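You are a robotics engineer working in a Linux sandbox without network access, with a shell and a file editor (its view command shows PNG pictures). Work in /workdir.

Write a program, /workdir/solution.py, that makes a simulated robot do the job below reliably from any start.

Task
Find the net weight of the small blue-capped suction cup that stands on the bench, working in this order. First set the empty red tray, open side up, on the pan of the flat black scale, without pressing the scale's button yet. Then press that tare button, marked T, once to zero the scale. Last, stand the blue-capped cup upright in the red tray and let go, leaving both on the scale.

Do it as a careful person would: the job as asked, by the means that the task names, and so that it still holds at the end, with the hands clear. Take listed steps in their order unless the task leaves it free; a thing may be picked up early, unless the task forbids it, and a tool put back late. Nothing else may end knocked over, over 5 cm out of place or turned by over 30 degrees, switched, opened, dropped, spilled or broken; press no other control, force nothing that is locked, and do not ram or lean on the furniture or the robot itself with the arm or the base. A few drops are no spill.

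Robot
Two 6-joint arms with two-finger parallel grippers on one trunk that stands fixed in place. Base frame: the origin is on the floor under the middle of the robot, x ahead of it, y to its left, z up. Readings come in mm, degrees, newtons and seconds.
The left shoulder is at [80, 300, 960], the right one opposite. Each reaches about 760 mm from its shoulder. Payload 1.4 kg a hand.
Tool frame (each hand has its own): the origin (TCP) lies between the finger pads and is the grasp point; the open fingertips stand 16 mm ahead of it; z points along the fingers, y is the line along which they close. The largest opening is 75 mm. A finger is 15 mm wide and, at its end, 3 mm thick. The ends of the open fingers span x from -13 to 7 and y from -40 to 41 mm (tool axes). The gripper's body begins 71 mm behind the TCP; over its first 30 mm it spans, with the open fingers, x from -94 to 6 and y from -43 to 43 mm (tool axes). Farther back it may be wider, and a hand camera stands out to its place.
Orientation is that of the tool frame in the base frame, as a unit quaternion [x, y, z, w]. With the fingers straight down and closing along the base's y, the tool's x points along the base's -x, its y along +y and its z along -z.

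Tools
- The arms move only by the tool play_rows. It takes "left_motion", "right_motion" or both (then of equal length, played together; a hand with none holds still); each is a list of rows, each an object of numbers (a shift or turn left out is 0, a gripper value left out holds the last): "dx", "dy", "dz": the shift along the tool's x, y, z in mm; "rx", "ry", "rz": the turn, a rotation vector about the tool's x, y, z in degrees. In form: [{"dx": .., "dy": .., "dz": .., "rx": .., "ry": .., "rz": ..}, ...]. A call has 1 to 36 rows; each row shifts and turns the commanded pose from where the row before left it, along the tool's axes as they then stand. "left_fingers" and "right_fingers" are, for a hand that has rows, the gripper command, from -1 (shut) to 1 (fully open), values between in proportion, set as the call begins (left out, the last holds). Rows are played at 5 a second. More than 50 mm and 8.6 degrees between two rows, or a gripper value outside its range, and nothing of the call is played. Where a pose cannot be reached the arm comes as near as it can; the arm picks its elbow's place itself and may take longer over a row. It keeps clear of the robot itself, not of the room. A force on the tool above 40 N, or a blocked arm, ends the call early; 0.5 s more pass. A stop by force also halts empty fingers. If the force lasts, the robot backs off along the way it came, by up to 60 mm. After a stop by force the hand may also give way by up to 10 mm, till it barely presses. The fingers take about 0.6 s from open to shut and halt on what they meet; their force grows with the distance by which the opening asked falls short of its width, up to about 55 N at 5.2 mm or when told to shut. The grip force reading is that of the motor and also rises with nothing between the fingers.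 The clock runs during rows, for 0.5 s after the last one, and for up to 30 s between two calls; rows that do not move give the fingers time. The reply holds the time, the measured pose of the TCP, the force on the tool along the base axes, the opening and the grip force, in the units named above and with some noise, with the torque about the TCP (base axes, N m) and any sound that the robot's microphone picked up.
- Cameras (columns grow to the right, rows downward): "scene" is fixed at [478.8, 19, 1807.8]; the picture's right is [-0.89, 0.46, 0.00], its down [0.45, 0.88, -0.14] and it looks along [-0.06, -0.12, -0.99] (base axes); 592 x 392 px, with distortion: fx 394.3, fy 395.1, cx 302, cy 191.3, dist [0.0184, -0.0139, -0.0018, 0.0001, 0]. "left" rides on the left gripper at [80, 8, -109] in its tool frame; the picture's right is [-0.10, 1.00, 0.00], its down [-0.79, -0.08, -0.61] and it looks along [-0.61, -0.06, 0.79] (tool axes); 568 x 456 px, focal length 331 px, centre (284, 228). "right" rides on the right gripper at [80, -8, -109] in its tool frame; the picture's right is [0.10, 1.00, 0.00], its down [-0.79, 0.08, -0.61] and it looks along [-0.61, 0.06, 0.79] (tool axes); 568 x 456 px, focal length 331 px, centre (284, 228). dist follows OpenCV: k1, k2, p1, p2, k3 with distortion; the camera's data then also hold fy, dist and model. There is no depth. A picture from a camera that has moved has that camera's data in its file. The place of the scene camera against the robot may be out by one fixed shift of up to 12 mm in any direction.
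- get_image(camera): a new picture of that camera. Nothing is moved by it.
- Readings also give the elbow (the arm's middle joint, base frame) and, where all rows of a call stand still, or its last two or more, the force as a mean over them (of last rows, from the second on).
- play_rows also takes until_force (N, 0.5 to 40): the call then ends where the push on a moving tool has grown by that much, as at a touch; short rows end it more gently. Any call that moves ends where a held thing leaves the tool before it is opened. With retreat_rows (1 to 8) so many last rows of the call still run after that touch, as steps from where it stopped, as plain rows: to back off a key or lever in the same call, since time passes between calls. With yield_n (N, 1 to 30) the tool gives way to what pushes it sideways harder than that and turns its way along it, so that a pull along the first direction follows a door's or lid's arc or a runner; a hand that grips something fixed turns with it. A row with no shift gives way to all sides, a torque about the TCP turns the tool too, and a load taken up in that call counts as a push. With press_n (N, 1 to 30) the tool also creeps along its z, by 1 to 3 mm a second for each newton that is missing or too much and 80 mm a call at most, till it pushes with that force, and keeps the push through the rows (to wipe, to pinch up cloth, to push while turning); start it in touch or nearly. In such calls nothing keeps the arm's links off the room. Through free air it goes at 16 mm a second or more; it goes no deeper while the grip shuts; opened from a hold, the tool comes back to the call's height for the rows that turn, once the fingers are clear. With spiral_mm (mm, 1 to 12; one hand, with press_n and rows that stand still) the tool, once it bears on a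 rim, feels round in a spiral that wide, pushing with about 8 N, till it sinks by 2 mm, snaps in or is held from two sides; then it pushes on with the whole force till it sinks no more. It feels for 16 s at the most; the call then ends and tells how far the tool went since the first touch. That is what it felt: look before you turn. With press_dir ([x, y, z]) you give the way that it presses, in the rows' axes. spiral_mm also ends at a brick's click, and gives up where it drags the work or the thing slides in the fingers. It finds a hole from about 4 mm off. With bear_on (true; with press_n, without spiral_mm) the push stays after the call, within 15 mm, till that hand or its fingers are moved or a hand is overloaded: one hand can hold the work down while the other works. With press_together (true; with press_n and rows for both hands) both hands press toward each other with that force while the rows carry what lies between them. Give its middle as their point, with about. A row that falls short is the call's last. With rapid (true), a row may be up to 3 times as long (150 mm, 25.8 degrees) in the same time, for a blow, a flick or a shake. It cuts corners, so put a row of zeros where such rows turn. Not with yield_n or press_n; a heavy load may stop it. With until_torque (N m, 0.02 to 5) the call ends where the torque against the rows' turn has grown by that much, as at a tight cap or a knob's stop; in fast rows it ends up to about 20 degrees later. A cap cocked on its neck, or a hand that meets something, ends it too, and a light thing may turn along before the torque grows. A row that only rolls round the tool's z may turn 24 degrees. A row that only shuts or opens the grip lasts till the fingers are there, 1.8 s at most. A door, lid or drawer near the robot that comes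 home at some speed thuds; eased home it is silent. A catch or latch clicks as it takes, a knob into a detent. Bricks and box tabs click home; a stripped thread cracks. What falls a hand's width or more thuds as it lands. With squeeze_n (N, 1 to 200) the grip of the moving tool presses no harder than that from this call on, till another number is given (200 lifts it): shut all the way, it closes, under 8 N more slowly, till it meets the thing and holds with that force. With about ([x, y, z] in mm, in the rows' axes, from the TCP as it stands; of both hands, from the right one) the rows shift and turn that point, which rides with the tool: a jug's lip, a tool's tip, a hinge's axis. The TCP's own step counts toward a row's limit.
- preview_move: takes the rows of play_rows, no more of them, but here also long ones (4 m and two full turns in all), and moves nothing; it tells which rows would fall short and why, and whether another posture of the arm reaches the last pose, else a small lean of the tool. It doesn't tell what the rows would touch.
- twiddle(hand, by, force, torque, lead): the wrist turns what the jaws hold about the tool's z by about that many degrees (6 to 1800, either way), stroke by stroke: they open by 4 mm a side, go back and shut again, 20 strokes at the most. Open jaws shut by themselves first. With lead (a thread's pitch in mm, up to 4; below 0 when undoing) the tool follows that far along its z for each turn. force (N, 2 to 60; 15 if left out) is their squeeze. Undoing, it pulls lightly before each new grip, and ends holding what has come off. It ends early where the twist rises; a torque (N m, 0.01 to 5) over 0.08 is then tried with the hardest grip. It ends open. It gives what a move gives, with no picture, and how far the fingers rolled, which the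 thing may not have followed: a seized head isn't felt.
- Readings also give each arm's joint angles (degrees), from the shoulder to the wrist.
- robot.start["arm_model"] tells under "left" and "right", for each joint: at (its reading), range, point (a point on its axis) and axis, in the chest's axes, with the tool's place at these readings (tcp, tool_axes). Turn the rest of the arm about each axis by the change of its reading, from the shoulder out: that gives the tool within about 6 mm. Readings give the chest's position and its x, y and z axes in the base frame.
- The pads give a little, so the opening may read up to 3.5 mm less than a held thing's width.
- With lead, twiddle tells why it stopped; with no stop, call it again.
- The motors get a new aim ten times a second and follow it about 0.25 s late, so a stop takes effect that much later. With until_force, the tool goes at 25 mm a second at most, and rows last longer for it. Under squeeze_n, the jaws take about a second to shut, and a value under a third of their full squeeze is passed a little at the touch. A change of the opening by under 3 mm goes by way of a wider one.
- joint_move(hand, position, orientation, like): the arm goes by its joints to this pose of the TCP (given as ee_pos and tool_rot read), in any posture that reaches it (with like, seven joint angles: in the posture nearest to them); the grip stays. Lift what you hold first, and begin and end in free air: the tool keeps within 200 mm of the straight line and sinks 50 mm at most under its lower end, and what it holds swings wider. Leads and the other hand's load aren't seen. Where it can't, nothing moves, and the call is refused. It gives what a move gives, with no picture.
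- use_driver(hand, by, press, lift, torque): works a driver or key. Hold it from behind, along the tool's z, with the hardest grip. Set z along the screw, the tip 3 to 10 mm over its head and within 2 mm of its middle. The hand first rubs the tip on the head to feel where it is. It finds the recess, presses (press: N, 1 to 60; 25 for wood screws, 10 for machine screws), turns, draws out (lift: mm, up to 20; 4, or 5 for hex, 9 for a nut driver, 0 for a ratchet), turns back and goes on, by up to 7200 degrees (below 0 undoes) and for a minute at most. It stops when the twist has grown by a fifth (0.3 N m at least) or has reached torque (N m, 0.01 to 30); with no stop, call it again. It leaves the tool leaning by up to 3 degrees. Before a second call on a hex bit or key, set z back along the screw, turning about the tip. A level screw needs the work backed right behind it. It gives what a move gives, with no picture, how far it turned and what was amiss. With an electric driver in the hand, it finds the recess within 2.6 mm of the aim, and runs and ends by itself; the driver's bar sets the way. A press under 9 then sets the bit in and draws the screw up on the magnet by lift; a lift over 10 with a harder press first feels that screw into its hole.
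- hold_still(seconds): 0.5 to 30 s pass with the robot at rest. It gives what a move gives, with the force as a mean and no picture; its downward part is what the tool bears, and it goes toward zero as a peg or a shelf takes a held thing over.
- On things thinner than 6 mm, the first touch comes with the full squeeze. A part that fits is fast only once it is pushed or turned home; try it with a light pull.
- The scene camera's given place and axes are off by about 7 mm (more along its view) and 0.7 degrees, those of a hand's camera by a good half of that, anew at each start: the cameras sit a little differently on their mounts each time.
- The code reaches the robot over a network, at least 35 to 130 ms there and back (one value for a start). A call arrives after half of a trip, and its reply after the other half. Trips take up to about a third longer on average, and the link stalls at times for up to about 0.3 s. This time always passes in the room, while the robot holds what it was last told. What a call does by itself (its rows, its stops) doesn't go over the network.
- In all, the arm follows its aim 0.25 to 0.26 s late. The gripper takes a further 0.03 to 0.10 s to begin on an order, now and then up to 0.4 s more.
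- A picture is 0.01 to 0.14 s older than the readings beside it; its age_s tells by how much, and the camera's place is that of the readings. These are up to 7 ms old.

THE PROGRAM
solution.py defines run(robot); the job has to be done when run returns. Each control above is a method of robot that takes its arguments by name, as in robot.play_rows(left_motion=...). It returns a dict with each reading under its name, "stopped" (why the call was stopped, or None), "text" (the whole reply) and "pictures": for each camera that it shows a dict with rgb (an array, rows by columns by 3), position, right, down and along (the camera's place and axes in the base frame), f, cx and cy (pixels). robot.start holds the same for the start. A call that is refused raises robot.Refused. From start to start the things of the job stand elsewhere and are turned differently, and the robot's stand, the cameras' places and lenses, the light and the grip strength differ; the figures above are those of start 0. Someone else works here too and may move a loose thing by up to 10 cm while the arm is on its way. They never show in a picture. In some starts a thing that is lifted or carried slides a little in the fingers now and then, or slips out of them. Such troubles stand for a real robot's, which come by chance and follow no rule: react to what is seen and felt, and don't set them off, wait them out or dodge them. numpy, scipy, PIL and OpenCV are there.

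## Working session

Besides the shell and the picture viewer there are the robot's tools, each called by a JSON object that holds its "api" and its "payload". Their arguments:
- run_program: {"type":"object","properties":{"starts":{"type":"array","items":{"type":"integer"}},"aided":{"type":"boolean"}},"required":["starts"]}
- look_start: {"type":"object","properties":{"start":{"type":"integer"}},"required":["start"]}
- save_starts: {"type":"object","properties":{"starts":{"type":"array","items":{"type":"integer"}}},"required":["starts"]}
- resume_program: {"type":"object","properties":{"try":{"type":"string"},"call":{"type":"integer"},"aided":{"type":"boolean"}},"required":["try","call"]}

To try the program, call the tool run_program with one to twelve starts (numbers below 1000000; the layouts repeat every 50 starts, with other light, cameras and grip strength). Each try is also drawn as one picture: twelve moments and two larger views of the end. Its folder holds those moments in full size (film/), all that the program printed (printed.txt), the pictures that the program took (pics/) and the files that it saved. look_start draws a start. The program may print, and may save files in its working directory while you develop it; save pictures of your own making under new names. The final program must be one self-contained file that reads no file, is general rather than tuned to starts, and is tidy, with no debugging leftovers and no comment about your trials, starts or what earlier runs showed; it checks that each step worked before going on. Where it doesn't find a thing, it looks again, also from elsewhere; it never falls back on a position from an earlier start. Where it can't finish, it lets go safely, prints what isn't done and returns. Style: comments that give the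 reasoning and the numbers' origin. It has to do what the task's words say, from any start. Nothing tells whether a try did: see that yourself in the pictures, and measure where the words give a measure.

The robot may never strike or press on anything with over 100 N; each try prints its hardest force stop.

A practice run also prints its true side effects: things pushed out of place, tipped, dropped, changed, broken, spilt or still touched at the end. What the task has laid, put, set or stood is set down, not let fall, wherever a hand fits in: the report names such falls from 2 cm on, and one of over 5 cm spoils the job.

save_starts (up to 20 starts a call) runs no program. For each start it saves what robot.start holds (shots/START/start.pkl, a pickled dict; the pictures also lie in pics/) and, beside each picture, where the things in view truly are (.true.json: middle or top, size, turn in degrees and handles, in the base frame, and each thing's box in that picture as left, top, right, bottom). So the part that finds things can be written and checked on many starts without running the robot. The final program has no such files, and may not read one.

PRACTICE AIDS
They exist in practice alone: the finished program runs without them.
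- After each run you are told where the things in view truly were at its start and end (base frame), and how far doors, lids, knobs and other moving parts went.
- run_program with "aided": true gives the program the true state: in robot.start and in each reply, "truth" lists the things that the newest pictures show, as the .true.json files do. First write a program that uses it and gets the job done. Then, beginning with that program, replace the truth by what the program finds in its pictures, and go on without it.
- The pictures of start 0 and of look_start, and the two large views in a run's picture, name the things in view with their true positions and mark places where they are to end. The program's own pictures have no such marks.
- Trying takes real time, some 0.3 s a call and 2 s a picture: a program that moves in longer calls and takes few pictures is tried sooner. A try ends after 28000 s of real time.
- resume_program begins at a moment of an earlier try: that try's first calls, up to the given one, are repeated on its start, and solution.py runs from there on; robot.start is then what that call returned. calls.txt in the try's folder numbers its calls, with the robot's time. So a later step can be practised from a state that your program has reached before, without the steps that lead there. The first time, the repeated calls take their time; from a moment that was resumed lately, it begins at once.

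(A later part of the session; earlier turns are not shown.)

View /workdir/pics/sheet0.png

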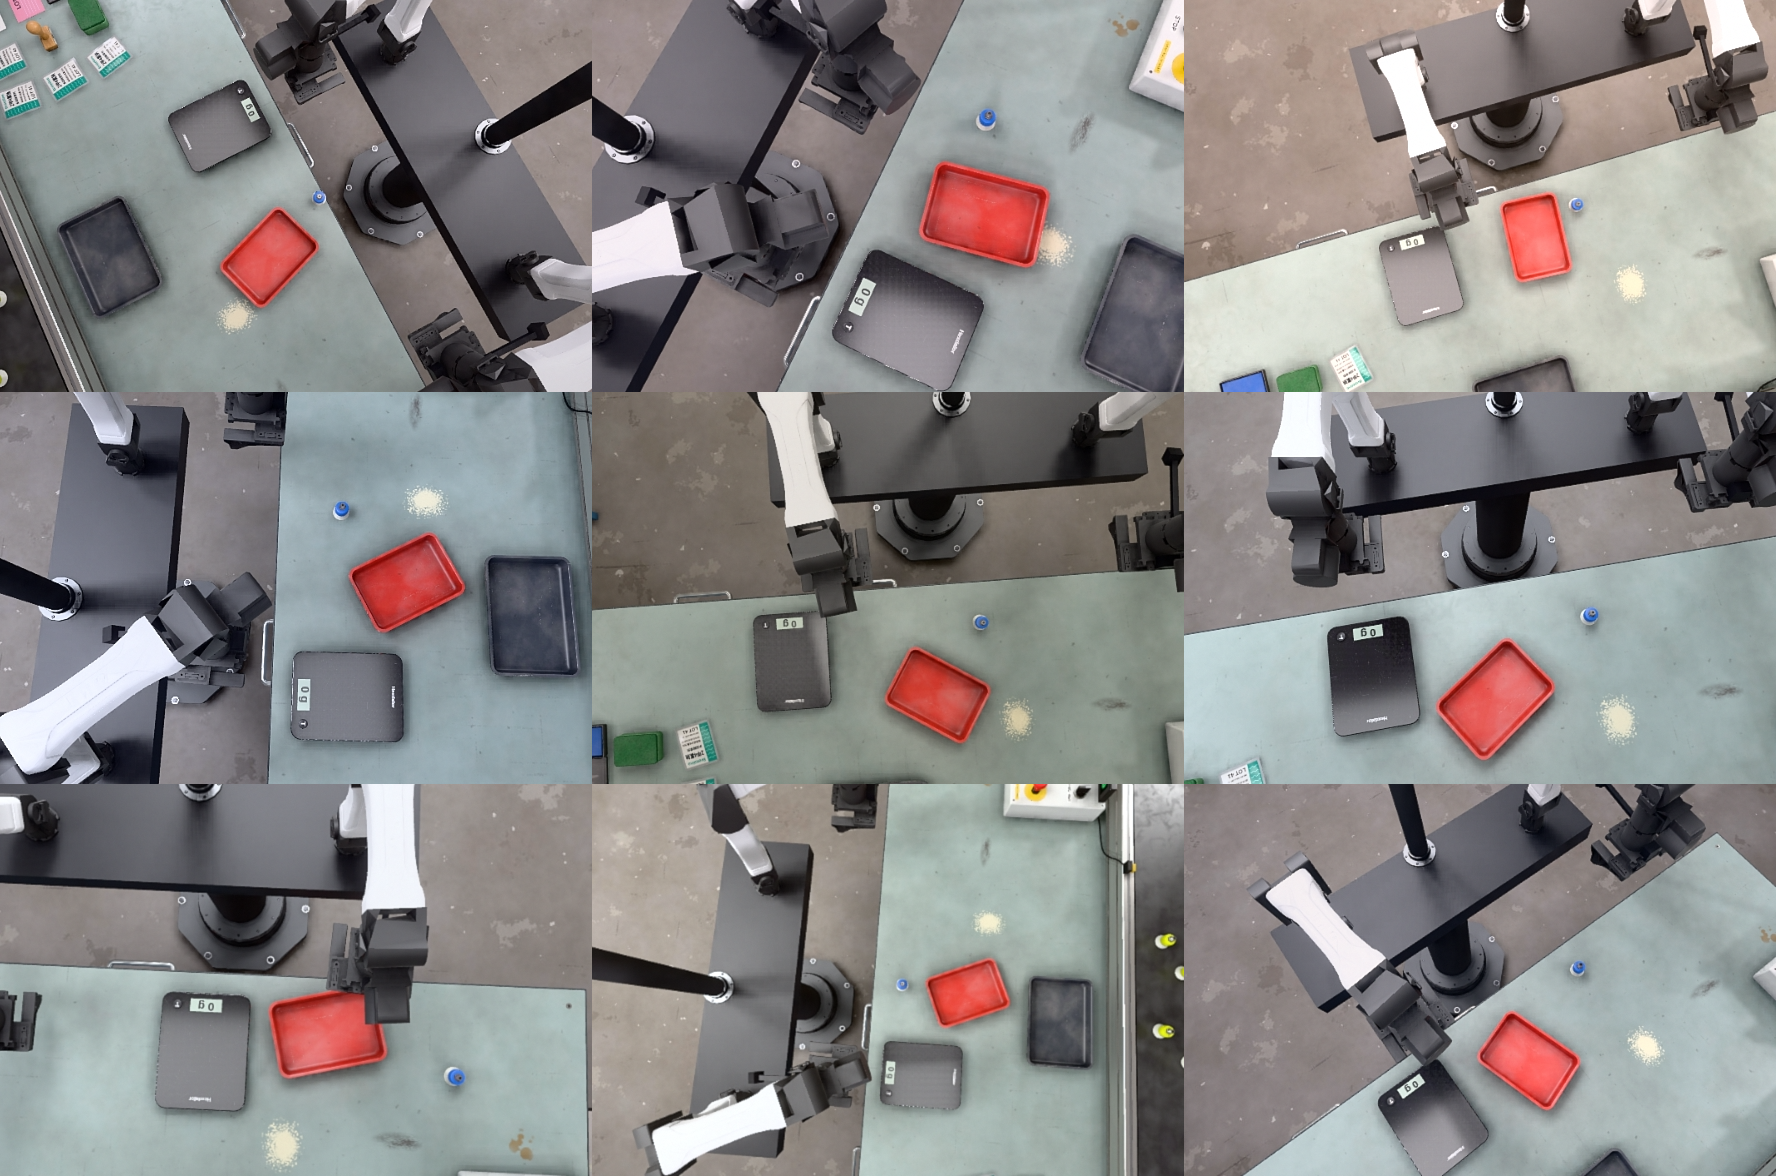

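View /workdir/pics/sheet1.png

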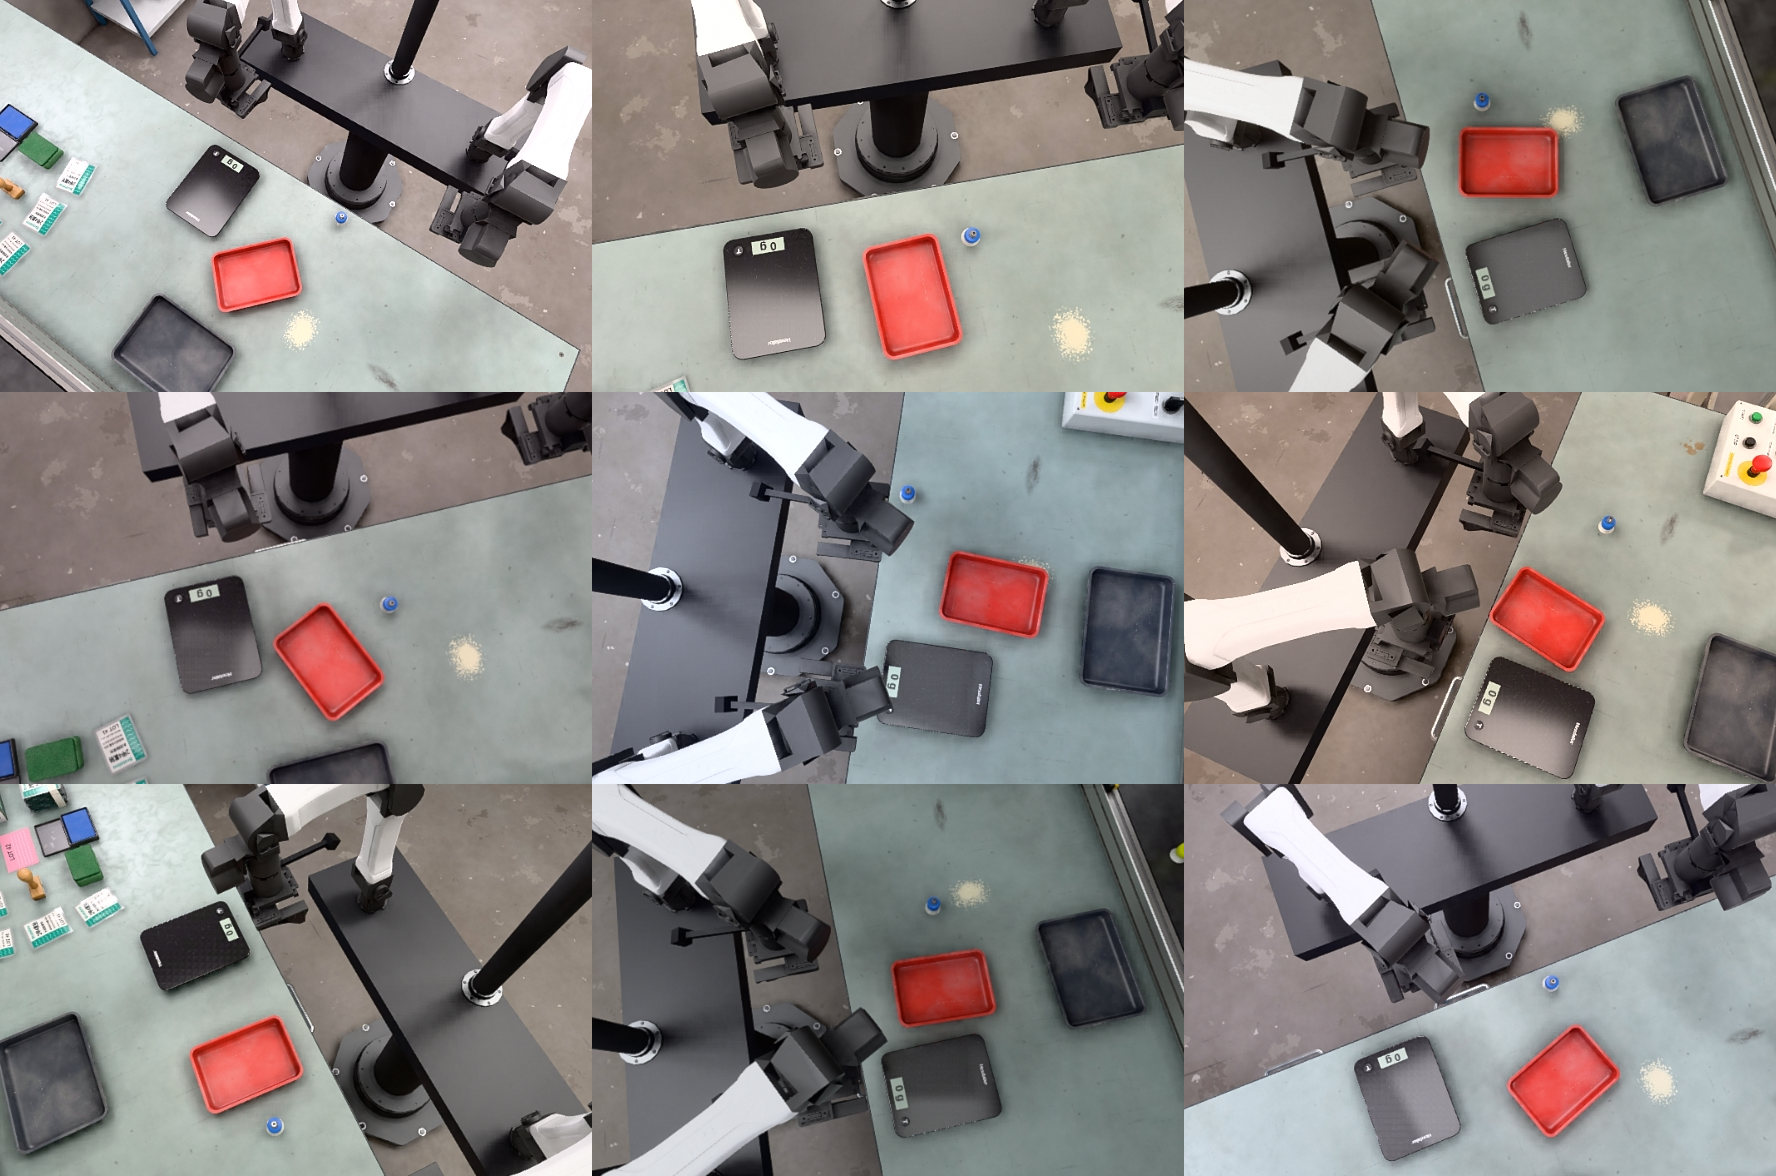

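View /workdir/pics/sheet2.png

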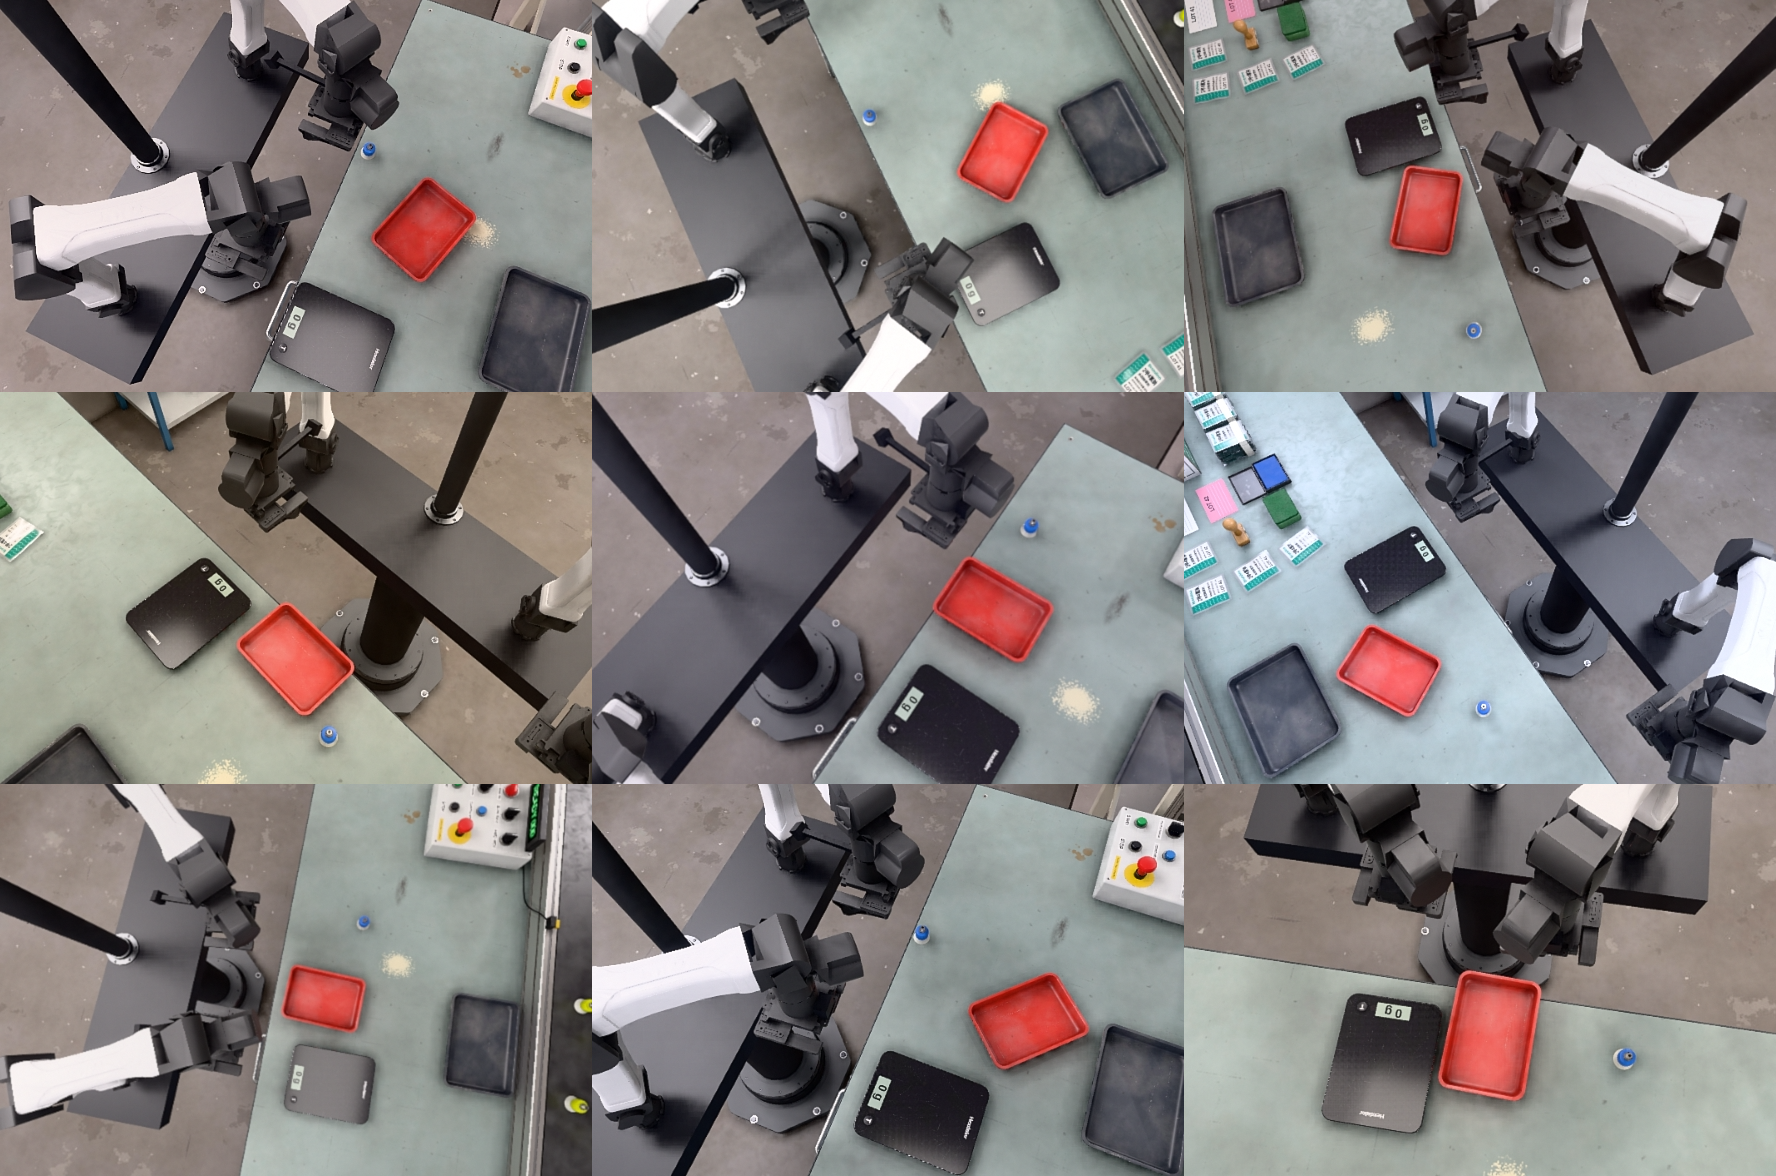

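```bash
cd /workdir; python3 -c "
from PIL import Image
import pickle
W=Image.new('RGB',(568*3,456*2))
for i,(s,c) in enumerate([(1,'right'),(1,'left'),(6,'right'),(6,'left'),(13,'right'),(22,'right')]):
    d=pickle.load(open(f'shots/{s}/start.pkl','rb'))
    W.paste(Image.fromarray(d['pictures'][c]['rgb']),((i%3)*568,(i//3)*456))
    print(s,d[c+'_tool_rot'],d[c+'_joint angles'],d[c+'_ee_pos'])
W.save(f'pics/hs.png')
for s in range(40):
    d=pickle.load(open(f'shots/{s}/start.pkl','rb'))
    print(s,d['left_tool_rot'],d['right_tool_rot'],d['left_joint angles'],d['right_joint angles'])
"
```

```text
1 [-0.001, 1.0, 0.005, -0.001] [43.4, 16.4, 0.0, 76.7, 86.6, 89.5, 43.3] [264.7, -62.8, 1019.9]
1 [0.001, 1.0, -0.003, 0.0] [23.4, 3.2, 0.0, 92.4, 84.2, 89.6, 23.4] [277.1, 185.5, 1019.0]
6 [0.0, 1.0, -0.002, 0.002] [-0.3, 26.8, 0.0, 93.3, 59.7, 90.2, -0.3] [398.0, -302.4, 884.2]
6 [0.005, 1.0, -0.002, 0.003] [-5.1, -0.1, 0.0, 95.8, 84.1, 89.6, -5.7] [285.3, 323.2, 1018.9]
13 [-0.001, 1.0, -0.001, 0.004] [29.2, 12.9, 0.0, 81.1, 85.7, 90.3, 29.0] [303.5, -140.7, 1019.5]
22 [-0.004, 1.0, 0.003, 0.004] [0.3, 26.7, 0.0, 93.3, 59.5, 89.7, -0.2] [398.9, -297.7, 884.9]
0 [-0.001, 1.0, -0.004, -0.007] [0.0, 1.0, 0.003, 0.0] [-0.3, 4.4, 0.0, 91.5, 85.0, 89.6, -0.2] [4.2, -1.6, 0.0, 97.4, 84.3, 89.7, 4.2]
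1 [0.001, 1.0, -0.003, 0.0] [-0.001, 1.0, 0.005, -0.001] [23.4, 3.2, 0.0, 92.4, 84.2, 89.6, 23.4] [43.4, 16.4, 0.0, 76.7, 86.6, 89.5, 43.3]
2 [0.004, 1.0, 0.005, -0.007] [0.001, 1.0, 0.002, -0.001] [0.2, 4.5, 0.0, 91.3, 84.9, 90.6, -0.2] [2.4, 9.3, 0.0, 85.5, 85.2, 89.7, 2.4]
3 [0.004, 1.0, 0.003, 0.002] [-0.001, 1.0, 0.001, 0.003] [0.3, 4.2, 0.0, 91.6, 84.0, 90.3, -0.2] [40.9, 10.8, 0.0, 83.7, 85.2, 90.1, 40.8]
4 [0.004, 1.0, -0.003, 0.001] [0.001, 1.0, 0.003, 0.003] [0.2, 4.4, 0.0, 91.1, 84.4, 89.6, -0.2] [6.9, 1.5, 0.0, 94.1, 84.1, 89.7, 7.0]
5 [0.005, 1.0, -0.003, -0.003] [-0.005, 1.0, 0.004, 0.002] [0.3, 4.4, 0.0, 91.2, 84.7, 89.7, -0.2] [-9.1, 6.5, 0.0, 88.7, 84.6, 89.5, -9.7]
6 [0.005, 1.0, -0.002, 0.003] [0.0, 1.0, -0.002, 0.002] [-5.1, -0.1, 0.0, 95.8, 84.1, 89.6, -5.7] [-0.3, 26.8, 0.0, 93.3, 59.7, 90.2, -0.3]
7 [-0.002, 1.0, 0.006, 0.0] [-0.002, 1.0, 0.003, -0.002] [-26.9, 5.9, 0.0, 89.9, 83.9, 90.6, -26.7] [24.8, 5.2, 0.0, 90.4, 84.5, 89.6, 24.5]
8 [0.005, 1.0, 0.003, 0.001] [0.001, 1.0, 0.003, 0.003] [0.3, 4.3, 0.0, 91.1, 84.4, 90.3, -0.2] [6.8, 11.4, 0.0, 83.0, 85.3, 89.7, 6.9]
9 [0.0, 1.0, 0.002, 0.002] [0.001, 1.0, 0.004, 0.003] [-0.4, 4.4, 0.0, 90.7, 84.7, 90.2, -0.3] [9.9, 5.2, 0.0, 90.1, 84.3, 89.6, 9.9]
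10 [0.006, 1.0, -0.003, 0.001] [0.002, 1.0, 0.003, 0.0] [0.3, 4.3, 0.0, 91.2, 84.4, 89.6, -0.4] [7.9, 2.9, 0.0, 92.7, 84.3, 89.7, 8.1]
11 [0.002, 1.0, 0.002, 0.003] [-0.001, 1.0, 0.005, 0.0] [29.3, 13.2, 0.0, 80.8, 85.9, 90.3, 29.1] [41.5, 12.2, 0.0, 82.0, 85.4, 89.6, 41.4]
12 [0.005, 1.0, -0.003, 0.0] [0.001, 1.0, 0.004, 0.0] [0.3, 4.3, 0.0, 91.3, 84.4, 89.6, -0.3] [9.3, 4.6, 0.0, 90.9, 84.5, 89.6, 9.4]
13 [0.0, 1.0, -0.004, 0.0] [-0.001, 1.0, -0.001, 0.004] [28.6, 12.3, 0.0, 81.8, 85.6, 89.5, 28.6] [29.2, 12.9, 0.0, 81.1, 85.7, 90.3, 29.0]
14 [0.0, 1.0, -0.004, -0.001] [0.0, 1.0, 0.002, 0.005] [27.9, 11.1, 0.0, 83.3, 85.4, 89.5, 28.0] [39.9, 8.6, 0.0, 86.2, 84.6, 90.2, 39.9]
15 [0.004, 1.0, 0.003, 0.002] [0.0, 1.0, 0.003, 0.004] [0.3, 4.3, 0.0, 91.2, 84.3, 90.4, -0.2] [3.7, -2.3, 0.0, 97.9, 83.9, 89.7, 3.8]
16 [0.002, 1.0, -0.005, -0.001] [0.0, 1.0, 0.003, 0.0] [43.0, 15.6, 0.0, 77.7, 86.5, 89.6, 42.9] [27.4, 9.7, 0.0, 85.0, 85.0, 89.6, 27.3]
17 [0.003, 1.0, 0.004, 0.002] [-0.001, 1.0, -0.002, 0.002] [0.0, 4.3, 0.0, 91.1, 84.4, 90.5, -0.3] [24.7, 5.1, 0.0, 90.3, 84.5, 90.3, 24.7]
18 [0.002, 1.0, 0.003, 0.003] [-0.001, 1.0, 0.0, 0.003] [27.5, 9.9, 0.0, 84.8, 85.2, 90.4, 27.3] [39.2, 6.8, 0.0, 88.4, 84.5, 90.3, 39.0]
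19 [-0.002, 1.0, 0.007, -0.001] [-0.001, 1.0, 0.004, -0.002] [-27.1, 5.8, 0.0, 90.0, 83.9, 90.8, -26.9] [27.3, 9.7, 0.0, 85.2, 85.1, 89.6, 27.2]
20 [0.003, 1.0, -0.001, 0.004] [0.0, 1.0, 0.004, 0.002] [44.7, 19.2, 0.0, 73.0, 87.4, 90.3, 44.5] [10.2, 5.7, 0.0, 89.6, 84.4, 89.6, 10.2]
21 [-0.002, 1.0, 0.006, 0.0] [0.001, 1.0, 0.005, 0.002] [-28.2, 5.6, 0.0, 90.4, 83.8, 90.6, -28.0] [25.0, 5.7, 0.0, 89.6, 84.3, 89.5, 25.0]
22 [0.0, 1.0, -0.003, -0.001] [-0.004, 1.0, 0.003, 0.004] [5.8, 0.1, 0.0, 95.7, 84.2, 89.6, 5.7] [0.3, 26.7, 0.0, 93.3, 59.5, 89.7, -0.2]
23 [-0.002, 1.0, 0.006, -0.001] [-0.001, 1.0, 0.003, -0.001] [-30.7, 5.3, 0.0, 90.7, 83.7, 90.6, -30.5] [28.0, 10.9, 0.0, 83.6, 85.3, 89.6, 27.9]
24 [0.004, 1.0, 0.003, -0.008] [-0.001, 1.0, 0.003, -0.003] [42.4, 14.4, 0.0, 79.5, 87.0, 89.6, 42.0] [25.1, 6.0, 0.0, 89.6, 84.6, 89.6, 25.1]
25 [0.003, 1.0, 0.002, 0.002] [0.003, 1.0, 0.001, 0.003] [24.9, 5.4, 0.0, 90.1, 84.5, 90.4, 24.6] [42.2, 13.8, 0.0, 80.0, 85.9, 90.2, 42.5]
26 [0.003, 1.0, 0.002, 0.003] [-0.001, 1.0, 0.003, -0.004] [28.2, 11.2, 0.0, 83.2, 85.4, 90.3, 27.9] [43.5, 16.7, 0.0, 76.5, 86.9, 89.6, 43.4]
27 [0.002, 1.0, -0.002, -0.001] [-0.001, 1.0, 0.004, 0.005] [26.0, 7.3, 0.0, 87.9, 84.8, 89.7, 25.8] [40.2, 9.3, 0.0, 85.4, 84.6, 90.0, 40.1]
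28 [0.0, 1.0, 0.005, 0.0] [0.0, 1.0, 0.0, 0.004] [-33.9, 4.6, 0.0, 91.7, 83.4, 90.5, -33.9] [41.8, 12.8, 0.0, 81.2, 85.6, 90.3, 41.7]
29 [0.003, 1.0, -0.004, 0.0] [-0.003, 1.0, -0.003, 0.0] [28.2, 11.3, 0.0, 83.1, 85.4, 89.6, 28.0] [29.5, 13.4, 0.0, 80.6, 86.1, 90.3, 29.1]
30 [-0.003, 1.0, 0.006, -0.001] [-0.002, 1.0, -0.003, 0.003] [-29.0, 5.6, 0.0, 90.1, 83.9, 90.6, -28.7] [25.9, 7.0, 0.0, 88.2, 84.7, 90.4, 25.6]
31 [0.002, 1.0, -0.003, 0.006] [-0.003, 1.0, 0.003, 0.002] [-0.1, 4.4, 0.0, 91.1, 83.9, 89.6, -0.3] [-5.2, -2.4, 0.0, 98.0, 84.1, 89.7, -5.6]
32 [0.002, 1.0, 0.001, 0.004] [-0.001, 1.0, 0.005, 0.0] [39.1, 6.9, 0.0, 88.3, 84.6, 90.3, 39.0] [24.9, 5.2, 0.0, 90.1, 84.4, 89.5, 24.7]
33 [0.005, 1.0, -0.004, -0.002] [0.001, 1.0, 0.003, 0.001] [0.3, 4.5, 0.0, 91.1, 84.7, 89.6, -0.3] [9.8, 5.2, 0.0, 90.2, 84.4, 89.6, 9.9]
34 [0.001, 1.0, -0.004, 0.0] [-0.002, 1.0, 0.004, -0.002] [27.6, 10.2, 0.0, 84.3, 85.2, 89.6, 27.5] [40.2, 9.1, 0.0, 85.8, 85.0, 89.5, 40.0]
35 [-0.001, 1.0, 0.005, -0.002] [-0.001, 1.0, 0.005, 0.002] [-22.2, 6.5, 0.0, 89.4, 84.0, 90.6, -22.0] [25.7, 6.6, 0.0, 88.6, 84.4, 89.5, 25.5]
36 [-0.002, 1.0, 0.002, 0.004] [-0.003, 1.0, 0.004, -0.002] [-31.3, 5.1, 0.0, 90.3, 84.1, 90.0, -31.1] [39.9, 8.6, 0.0, 86.4, 84.9, 89.6, 39.6]
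37 [0.0, 1.0, 0.006, -0.002] [-0.001, 1.0, 0.0, -0.006] [-34.9, 4.6, 0.0, 91.1, 84.0, 90.7, -34.9] [28.8, 12.3, 0.0, 82.2, 86.2, 89.6, 28.6]
38 [-0.002, 1.0, 0.005, -0.001] [-0.001, 1.0, 0.004, 0.001] [-32.1, 4.9, 0.0, 90.9, 83.9, 90.6, -31.9] [29.1, 12.8, 0.0, 81.3, 85.6, 89.6, 29.0]
39 [-0.002, 1.0, 0.006, -0.001] [-0.005, 1.0, -0.002, 0.004] [-45.8, 3.5, 0.0, 92.2, 83.9, 90.5, -45.5] [0.3, 26.8, 0.0, 93.2, 59.5, 90.2, -0.3]
```

View /workdir/pics/hs.png

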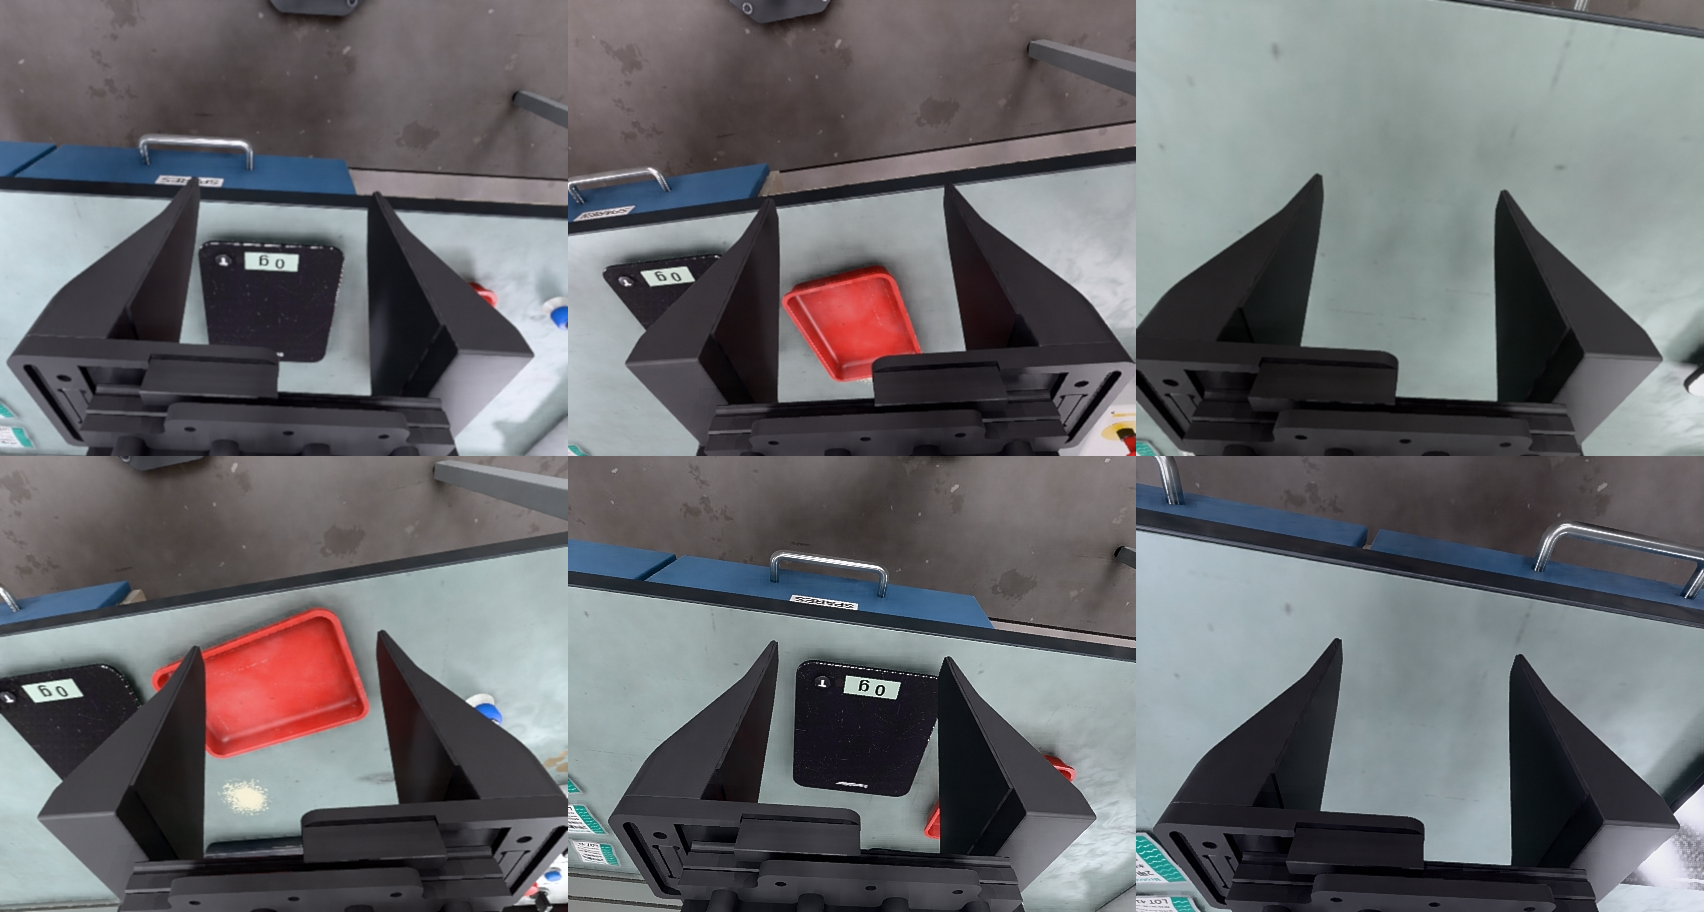

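```bash
mkdir -p /workdir/dev; cd /workdir; cat > dev/kin.py <<'E'
import numpy as np, pickle, time
from scipy.spatial.transform import Rotation as Rot
def rotv(v): return Rot.from_rotvec(v).as_matrix()
def tool_rot(heading, lean):
    return rotv([0,0,np.radians(heading)]) @ rotv([0,-np.radians(lean),0]) @ np.diag([-1.,1,-1])
class Kin:
    def __init__(s, start, side):
        m=start['arm_model'][side]
        keep=[i for i,a in enumerate(m['axis']) if np.linalg.norm(a)>.5]
        C=np.array(start['chest axes']).T; c=np.array(start['chest position'])
        s.keep=keep
        s.at=np.radians(m['at'])[keep]; s.rng=np.radians(m['range'])[keep]
        s.pt=np.array(m['point'])[keep]@C.T+c; s.ax=np.array(m['axis'])[keep]@C.T
        s.ax/=np.linalg.norm(s.ax,axis=1)[:,None]
        s.tcp=C@m['tcp']+c; s.R=C@np.array(m['tool_axes']).T
    def fk(s,q):
        R=np.eye(3);t=np.zeros(3);A=[];P=[]
        for a,p,Rj in zip(s.ax,s.pt,rotv(s.ax*(q-s.at)[:,None])):
            A.append(R@a);P.append(R@p+t)
            t=t+R@(p-Rj@p);R=R@Rj
        pos=R@s.tcp+t;A=np.array(A)
        return pos,R@s.R,np.vstack([np.cross(A,pos-np.array(P)).T,A.T])
    def ik(s,pos,R,q=None):
        q=s.at.copy() if q is None else q.copy()
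        W=np.array([1,1,1,200,200,200.])
        for _ in range(60):
            p,Rc,J=s.fk(q)
            e=np.r_[pos-p,Rot.from_matrix(R@Rc.T).as_rotvec()]*W
            if np.linalg.norm(e)<.3: return q
            J=J*W[:,None]
            d=np.linalg.solve(J.T@J+25*np.eye(6),J.T@e)
            d*=min(1,.5/np.abs(d).max())
            q=np.clip(q+d,s.rng[:,0],s.rng[:,1])
        return None
E
cat > dev/probe1.py <<'E'
LOG=[]
class Arm:
    def __init__(s,robot,side):
        s.r=robot;s.side=side;s.kin=Kin(robot.start,side);s.read(robot.start);s.cp,s.cR=s.p.copy(),s.R.copy()
    def read(s,rep):
        s.rep=rep;s.p=np.array(rep[s.side+'_ee_pos']);s.R=Rot.from_quat(rep[s.side+'_tool_rot']).as_matrix()
    def go(s,p,R,step=30,fingers=None,still=0,tag='',**kw):
        p=np.array(p,float)
        rv=Rot.from_matrix(s.cR.T@R).as_rotvec()
        n=int(max(1,np.ceil(np.linalg.norm(p-s.cp)/step),np.ceil(np.degrees(np.linalg.norm(rv))/7)))
        rows=[];Rc=s.cR
        for i in range(n):
            d=Rc.T@(p-s.cp)/n;r=np.degrees(rv)/n
            rows.append(dict(zip(['dx','dy','dz','rx','ry','rz'],map(float,np.r_[d,r]))));Rc=Rc@rotv(rv/n)
        rows+=[{'dx':0.}]*still
        a={s.side+'_motion':rows}
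        if fingers is not None:a[s.side+'_fingers']=fingers
        t=time.time()
        rep=s.r.play_rows(**a,**kw);s.read(rep);s.cp,s.cR=p,R
        print(tag,s.side,'t',rep['time'],'real %.1f'%(time.time()-t),'cmd',p,'err',(s.p-p).round(1),'rot',np.degrees(Rot.from_matrix(s.R@R.T).as_rotvec()).round(1),'F',rep[s.side+'_force'],'w',rep[s.side+'_gripper_width'],rep['stopped'],list(rep['pictures']))
        LOG.append((tag,s.side,rep))
        return rep
    def pic(s,tag,cam=None):
        rep=s.r.get_image(camera=cam or s.side);LOG.append((tag,cam or s.side,rep));return rep
def run(robot):
    R=Arm(robot,'right');L=Arm(robot,'left')
    try:
        rep=R.go([440,-340,980],tool_rot(0,0));print(rep['text']);print(rep.keys())
        rep=R.pic('scale');print(rep['text']);print(rep.keys())
        R.go([440,-340,980],tool_rot(0,0),tag='still')
        R.go([440,-340,980],tool_rot(0,0),tag='still')
        R.go([480,-340,900],tool_rot(0,0));R.pic('scale')
        R.go([444,-395,900],tool_rot(0,15),fingers=-1,still=3);R.pic('button')
        R.go([444,-395,875],tool_rot(0,15));R.pic('button')
        R.go([444,-395,960],tool_rot(0,15),fingers=1)
        R.go([394,-65,960],tool_rot(30,20));R.pic('cup')
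        R.go([394,-65,905],tool_rot(30,20));R.pic('cup')
        R.go([350,-90,880],tool_rot(30,45));R.pic('cup')
        R.go([394,-65,960],tool_rot(30,20))
        R.go([520,-20,960],tool_rot(20,20));R.pic('tray')
        R.go([587,-60,900],tool_rot(19,30));R.pic('tray');R.pic('scene','scene')
        R.go([450,-100,1000],tool_rot(0,0))
        L.go([450,130,1010],tool_rot(-80,45));L.pic('hand')
        R.go([450,-100,1000],tool_rot(0,0),fingers=-1,still=3);L.pic('hand');R.pic('closed')
        R.go([450,-100,1000],tool_rot(-70,0),fingers=0,still=3);L.pic('hand');R.pic('half')
    finally:
        pickle.dump(LOG,open('log.pkl','wb'))
E
cat dev/kin.py dev/probe1.py > solution.py
python3 -c "
exec(open('dev/kin.py').read())
d=pickle.load(open('shots/0/start.pkl','rb'))
k=Kin(d,'right')
for z in [845,900,960]:
  for lean in [-10,0,10,20,30,40,50,60]:
    ok=[r for r in range(200,800,10) if k.ik(np.array([60+r,-300,z]),tool_rot(0,lean)) is not None]
    print(z,lean,min(ok),max(ok),np.degrees(k.ik(np.array([60+max(ok)-20,-300,z]),tool_rot(0,lean))).round())
for p,h,l in [([480,-340,900],0,0),([350,-90,880],30,45),([520,-20,960],20,20),([587,-60,900],19,30),([450,-100,1000],0,0),([450,-100,1000],-70,0)]:
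    q=k.ik(np.array(p),tool_rot(h,l));print(p,None if q is None else np.degrees(q).round())
k=Kin(d,'left');print(np.degrees(k.ik(np.array([450,130,1010]),tool_rot(-80,45))))
"
```

```text
845 -10 200 420 [-0. 55. 58. 78. 90. -0.]
845 0 200 470 [-0. 57. 50. 72. 90. -0.]
845 10 200 510 [-0. 56. 51. 62. 90. -0.]
845 20 200 560 [-0. 59. 46. 54. 90. -0.]
845 30 200 600 [-0. 59. 49. 42. 90. -0.]
845 40 200 640 [-0. 60. 51. 29. 90. -0.]
845 50 220 680 [-0. 63. 51. 16. 90. -0.]
845 60 280 720 [-0. 69. 46.  5. 90. -0.]
900 -10 200 390 [-0. 44. 64. 82. 90. -0.]
900 0 200 450 [-0. 50. 52. 79. 90. -0.]
900 10 200 500 [-0. 53. 45. 72. 90. -0.]
900 20 200 540 [-0. 52. 48. 60. 90. -0.]
900 30 200 580 [-0. 51. 52. 47. 90. -0.]
900 40 200 630 [-0. 55. 48. 37. 90. -0.]
900 50 200 670 [-0. 57. 50. 23. 90. -0.]
900 60 200 710 [-0. 62. 48. 10. 90. -0.]
960 -10 200 330 [-0. 28. 77. 85. 90. -0.]
960 0 200 400 [-0. 35. 63. 82. 90. -0.]
960 10 200 460 [-0. 41. 52. 77. 90. -0.]
960 20 200 510 [-0. 44. 49. 68. 90. -0.]
960 30 200 560 [-0. 46. 47. 57. 90. -0.]
960 40 200 610 [-0. 49. 45. 45. 90. -0.]
960 50 200 650 [-0. 50. 49. 31. 90. -0.]
960 60 200 690 [-0. 53. 50. 16. 90. -0.]
[480, -340, 900] [-5. 47. 56. 76. 90. -5.]
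[350, -90, 880] [ 38.  -2. 140.  -3.  95.   5.]
[520, -20, 960] None
[587, -60, 900] [25. 60. 36. 55. 93.  5.]
[450, -100, 1000] None
[450, -100, 1000] None
[ 12.77290975  19.06233962  80.55027725  59.22351752  49.30926225
 -59.30203906]
```

```bash
cd /workdir; python3 - <<'E'
s=open('dev/probe1.py').read()
s=s.replace("[440,-340,980],tool_rot(0,0)","[440,-340,980],tool_rot(0,15)").replace("R.go([520,-20,960],tool_rot(20,20))","R.go([520,-20,960],tool_rot(20,30))").replace("[450,-100,1000],tool_rot(0,0)","[400,-120,1000],tool_rot(0,20)").replace("[450,-100,1000],tool_rot(-70,0)","[400,-120,1000],tool_rot(70,20)").replace("L.go([450,130,1010],tool_rot(-80,45))","L.go([400,60,1010],tool_rot(-80,50))")
open('dev/probe1.py','w').write(s)
E
cat dev/kin.py dev/probe1.py > solution.py
```

```text
(no output)
```

{"api": "run_program", "payload": {"starts": [0], "aided": true}}

```text
start 0: the program ran to its end; ended at 30 s after 32 calls; force stops 0; side effects: none; picture: runs/003_start0/film.png
truly, at the start (base frame, mm): red hold tray middle [564.0, 6.0, 834.0], turned -71.0 degrees; check scale pan top [548.0, -340.0, 838.0], turned -90.0 degrees; check scale tare button middle [444.0, -395.0, 839.0], slid to -0.0 (shut 0.0, open 2.0); blue-capped suction cup middle [394.0, -65.0, 841.0], turned 71.0 degrees; red hold tray top [564.0, 6.0, 824.0], turned -71.0 degrees; check scale middle [530.0, -340.0, 829.0], turned -90.0 degrees; spares drawer middle [562.0, -232.0, 701.0], slid to 0.0 (shut 0.0, open 340.0)
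truly, at the end (base frame, mm): red hold tray middle [564.0, 6.0, 834.0], turned -71.0 degrees; check scale pan top [548.0, -340.0, 838.0], turned -90.0 degrees; check scale tare button middle [444.0, -395.0, 839.0], slid to -0.0 (shut 0.0, open 2.0); blue-capped suction cup middle [409.0, -148.0, 841.0], turned 74.0 degrees; red hold tray top [564.0, 6.0, 824.0], turned -71.0 degrees; check scale middle [530.0, -340.0, 829.0], turned -90.0 degrees; spares drawer middle [562.0, -232.0, 701.0], slid to 0.0 (shut 0.0, open 340.0)
truly, parts that move: check scale tare button slides from 0 (shut) to 2 (open) mm: -0 at the start, -0 to -0 on the way, -0 at the end; spares drawer slides from 0 (shut) to 340 (open) mm: 0 at the start, 0 to 0 on the way, 0 at the end; tool drawer slides from 0 (shut) to 340 (open) mm: 0 at the start, 0 to 0 on the way, 0 at the end
axes: [[1.0, 0.0, 0.0], [0.0, 1.0, 0.0], [0.0, 0.0, 1.0]]
dict_keys(['stopped', 'text', 'time', 'left_ee_pos', 'left_tool_rot', 'left_force', 'left_moment', 'left_gripper_width', 'left_grasp_force', 'left_joint angles', 'left_elbow', 'right_ee_pos', 'right_tool_rot', 'right_force', 'right_moment', 'right_gripper_width', 'right_grasp_force', 'right_joint angles', 'right_elbow', "right joints allow a turn about the tool's z of", 'chest position', 'chest axes', 'truth', 'pictures'])
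taken
dict_keys(['stopped', 'text', 'taken', 'truth', 'pictures'])
still right t 2.6 real 0.5 cmd [ 440. -340.  980.] err [-2.6  0.1  0.2] rot [-0.2  0.2 -0.4] F [-3.3, 1.6, -1.7] w 75.0 None []
still right t 3.3 real 0.7 cmd [ 440. -340.  980.] err [-2.5  0.   0.2] rot [-0.2  0.2 -0.4] F [-3.9, 0.2, -1.5] w 75.0 None []
 right t 4.7 real 0.9 cmd [ 480. -340.  900.] err [-0.8 -2.7  1.8] rot [ 0.2 -0.2 -0.1] F [-10.6, 0.2, -1.9] w 75.0 None []
 right t 6.5 real 1.1 cmd [ 444. -395.  900.] err [-0.5 -1.  -1.2] rot [-0.2  0.6 -0.4] F [4.2, -0.6, 0.2] w 0.0 None []
 right t 7.6 real 0.9 cmd [ 444. -395.  875.] err [ 1.8 -1.9  7.1] rot [-0.4 -0.5 -0.3] F [0.6, -0.1, 2.8] w 0.0 None []
 right t 8.8 real 1.1 cmd [ 444. -395.  960.] err [-2.  -0.5 -5.9] rot [-0.1  1.  -0.1] F [-1.0, 1.3, -2.0] w 74.9 None []
 right t 11.8 real 2.3 cmd [394. -65. 960.] err [-1.4  0.   0.8] rot [ 0.1 -0.   0.4] F [-5.4, -3.0, -2.3] w 74.9 None []
 right t 12.8 real 1.0 cmd [394. -65. 905.] err [1.2 1.5 5. ] rot [ 0.3 -0.3  0.3] F [1.4, 0.8, 2.4] w 74.9 None []
 right t 14.3 real 1.5 cmd [350. -90. 880.] err [ 0.3  0.6 -2. ] rot [-0.2  0.6  0.3] F [6.0, 2.7, -0.2] w 74.9 None []
 right t 15.7 real 0.9 cmd [394. -65. 960.] err [-2.9  0.2  1.1] rot [-0.1 -0.7  0.1] F [-7.1, -4.1, -3.6] w 74.9 None []
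 right t 17.3 real 1.1 cmd [520. -20. 960.] err [-3.1  3.3  5.5] rot [ 0.4 -0.4  0.7] F [6.8, 4.8, 3.2] w 74.9 None []
 right t 18.9 real 1.1 cmd [587. -60. 900.] err [-2.3  0.6  5.5] rot [-0.1 -0.3 -0.1] F [5.0, 1.5, 1.0] w 74.9 None []
 right t 21.2 real 1.7 cmd [ 400. -120. 1000.] err [ 1.1  0.4 -3.4] rot [0.2 0.4 0.4] F [5.3, 3.0, 1.6] w 74.9 None []
 left t 24.5 real 2.3 cmd [ 400.   60. 1010.] err [-2.3  4.4 -0.4] rot [0.5 0.4 0.5] F [-0.1, 0.2, 0.0] w 75.0 None []
 right t 26.4 real 1.1 cmd [ 400. -120. 1000.] err [ 0.2  0.1 -3.2] rot [-0.   0.4  0.1] F [2.2, 1.1, -0.1] w 0.0 None []
 right t 29.6 real 2.4 cmd [ 400. -120. 1000.] err [-1.8  0.2  0.2] rot [-0.2 -0.2 -0.3] F [-4.6, -1.1, -2.9] w 37.7 None []
```

```bash
cd /workdir; ls runs/003_start0 runs/003_start0/pics; head -c 1500 runs/003_start0/printed.txt; head -5 runs/003_start0/calls.txt | cut -c1-300; cat > dev/sheet.py <<'E'
import sys,glob
from PIL import Image,ImageDraw
def sheet(files,out,cols=3,scale=1):
    ims=[Image.open(f).convert('RGB') for f in files]
    w=int(max(i.width for i in ims)*scale);h=int(max(i.height for i in ims)*scale)
    W=Image.new('RGB',(w*cols,h*((len(ims)+cols-1)//cols)))
    for i,(im,f) in enumerate(zip(ims,files)):
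        im=im.resize((int(im.width*scale),int(im.height*scale)));ImageDraw.Draw(im).text((3,3),f.split('/')[-1],fill='yellow');W.paste(im,((i%cols)*w,(i//cols)*h))
    W.save(out)
if __name__=='__main__':
    sheet(sys.argv[4:],sys.argv[1],int(sys.argv[2]),float(sys.argv[3]))
E
python3 dev/sheet.py pics/a.png 3 1 $(ls runs/003_start0/pics/*.png | grep -v 000_ | head -9); python3 dev/sheet.py pics/b.png 3 1 $(ls runs/003_start0/pics/*.png | tail -6)
```

```text
runs/003_start0:
calls.txt
film
film.png
log.pkl
pics
printed.txt
solution.py

runs/003_start0/pics:
000_left.json
000_left.png
000_right.json
000_right.png
000_scene.json
000_scene.png
002_right.json
002_right.png
006_right.json
006_right.png
009_right.json
009_right.png
011_right.json
011_right.png
015_right.json
015_right.png
017_right.json
017_right.png
019_right.json
019_right.png
023_right.json
023_right.png
025_right.json
025_right.png
026_scene.json
026_scene.png
030_left.json
030_left.png
032_left.json
032_left.png
033_right.json
033_right.png
036_left.json
036_left.png
037_right.json
037_right.png
 right t 1.8 real 1.2 cmd [ 440. -340.  980.] err [-2.6  0.2  0.2] rot [-0.2  0.2 -0.4] F [-4.2, 1.2, -1.7] w 75.0 None []
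time: 1.8
left_ee_pos: [302.5, 300.1, 1018.1]
left_tool_rot: [-0.001, 1.0, -0.004, -0.007]
left_force: [-0.8, 0.5, -0.2]
left_moment: [0.03, 0.02, -0.02]
left_gripper_width: 75.0
left_grasp_force: 0.1
left_joint angles: [-0.3, 4.4, 0.0, 91.5, 85.0, 89.6, -0.2]
left_elbow: [99.6, 298.7, 1222.8]
right_ee_pos: [437.4, -339.8, 980.2]
right_tool_rot: [0.003, 0.992, -0.002, 0.129]
right_force: [-4.2, 1.2, -1.7]
right_moment: [-0.06, 0.03, -0.07]
right_gripper_width: 75.0
right_grasp_force: 0.1
right_joint angles: [-6.0, 19.6, 0.0, 80.7, 64.9, 88.7, -5.4]
right_elbow: [168.4, -310.0, 1210.0]
right joints allow a turn about the tool's z of: [130.0, -110.0]
chest position: [0.0, 0.2, 960.0]
chest axes: [[1.0, 0.0, 0.0], [0.0, 1.0, 0.0], [0.0, 0.0, 1.0]]
dict_keys(['stopped', 'text', 'time', 'left_ee_pos', 'left_tool_rot', 'left_force', 'left_moment', 'left_gripper_width', 'left_grasp_force', 'left_joint angles', 'left_elbow', 'right_ee_pos', 'right_tool_rot', 'right_force', 'right_moment', 'right_gripper_width', 'right_grasp_force', 'right_joint angles', 'right_elbow', "right joints allow a turn about the tool's z of", 'chest position', 'chest axes', 'truth', 'pictures'])
taken
dict_keys(['stopped', 'text', 'taken', 'truth', 'pictures'])
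still right t 2.6 real 0.5 cmd [ 440. -340.  980.] err [-2.6  0.1  0.2] rot [-0.2  0.2 -0.4] F [-3.3, 1.6, -1.7] w 75.0 None []
1 1.8 s play_rows
2 1.8 s get_image
3 2.6 s play_rows
4 3.3 s play_rows
5 4.7 s play_rows
```

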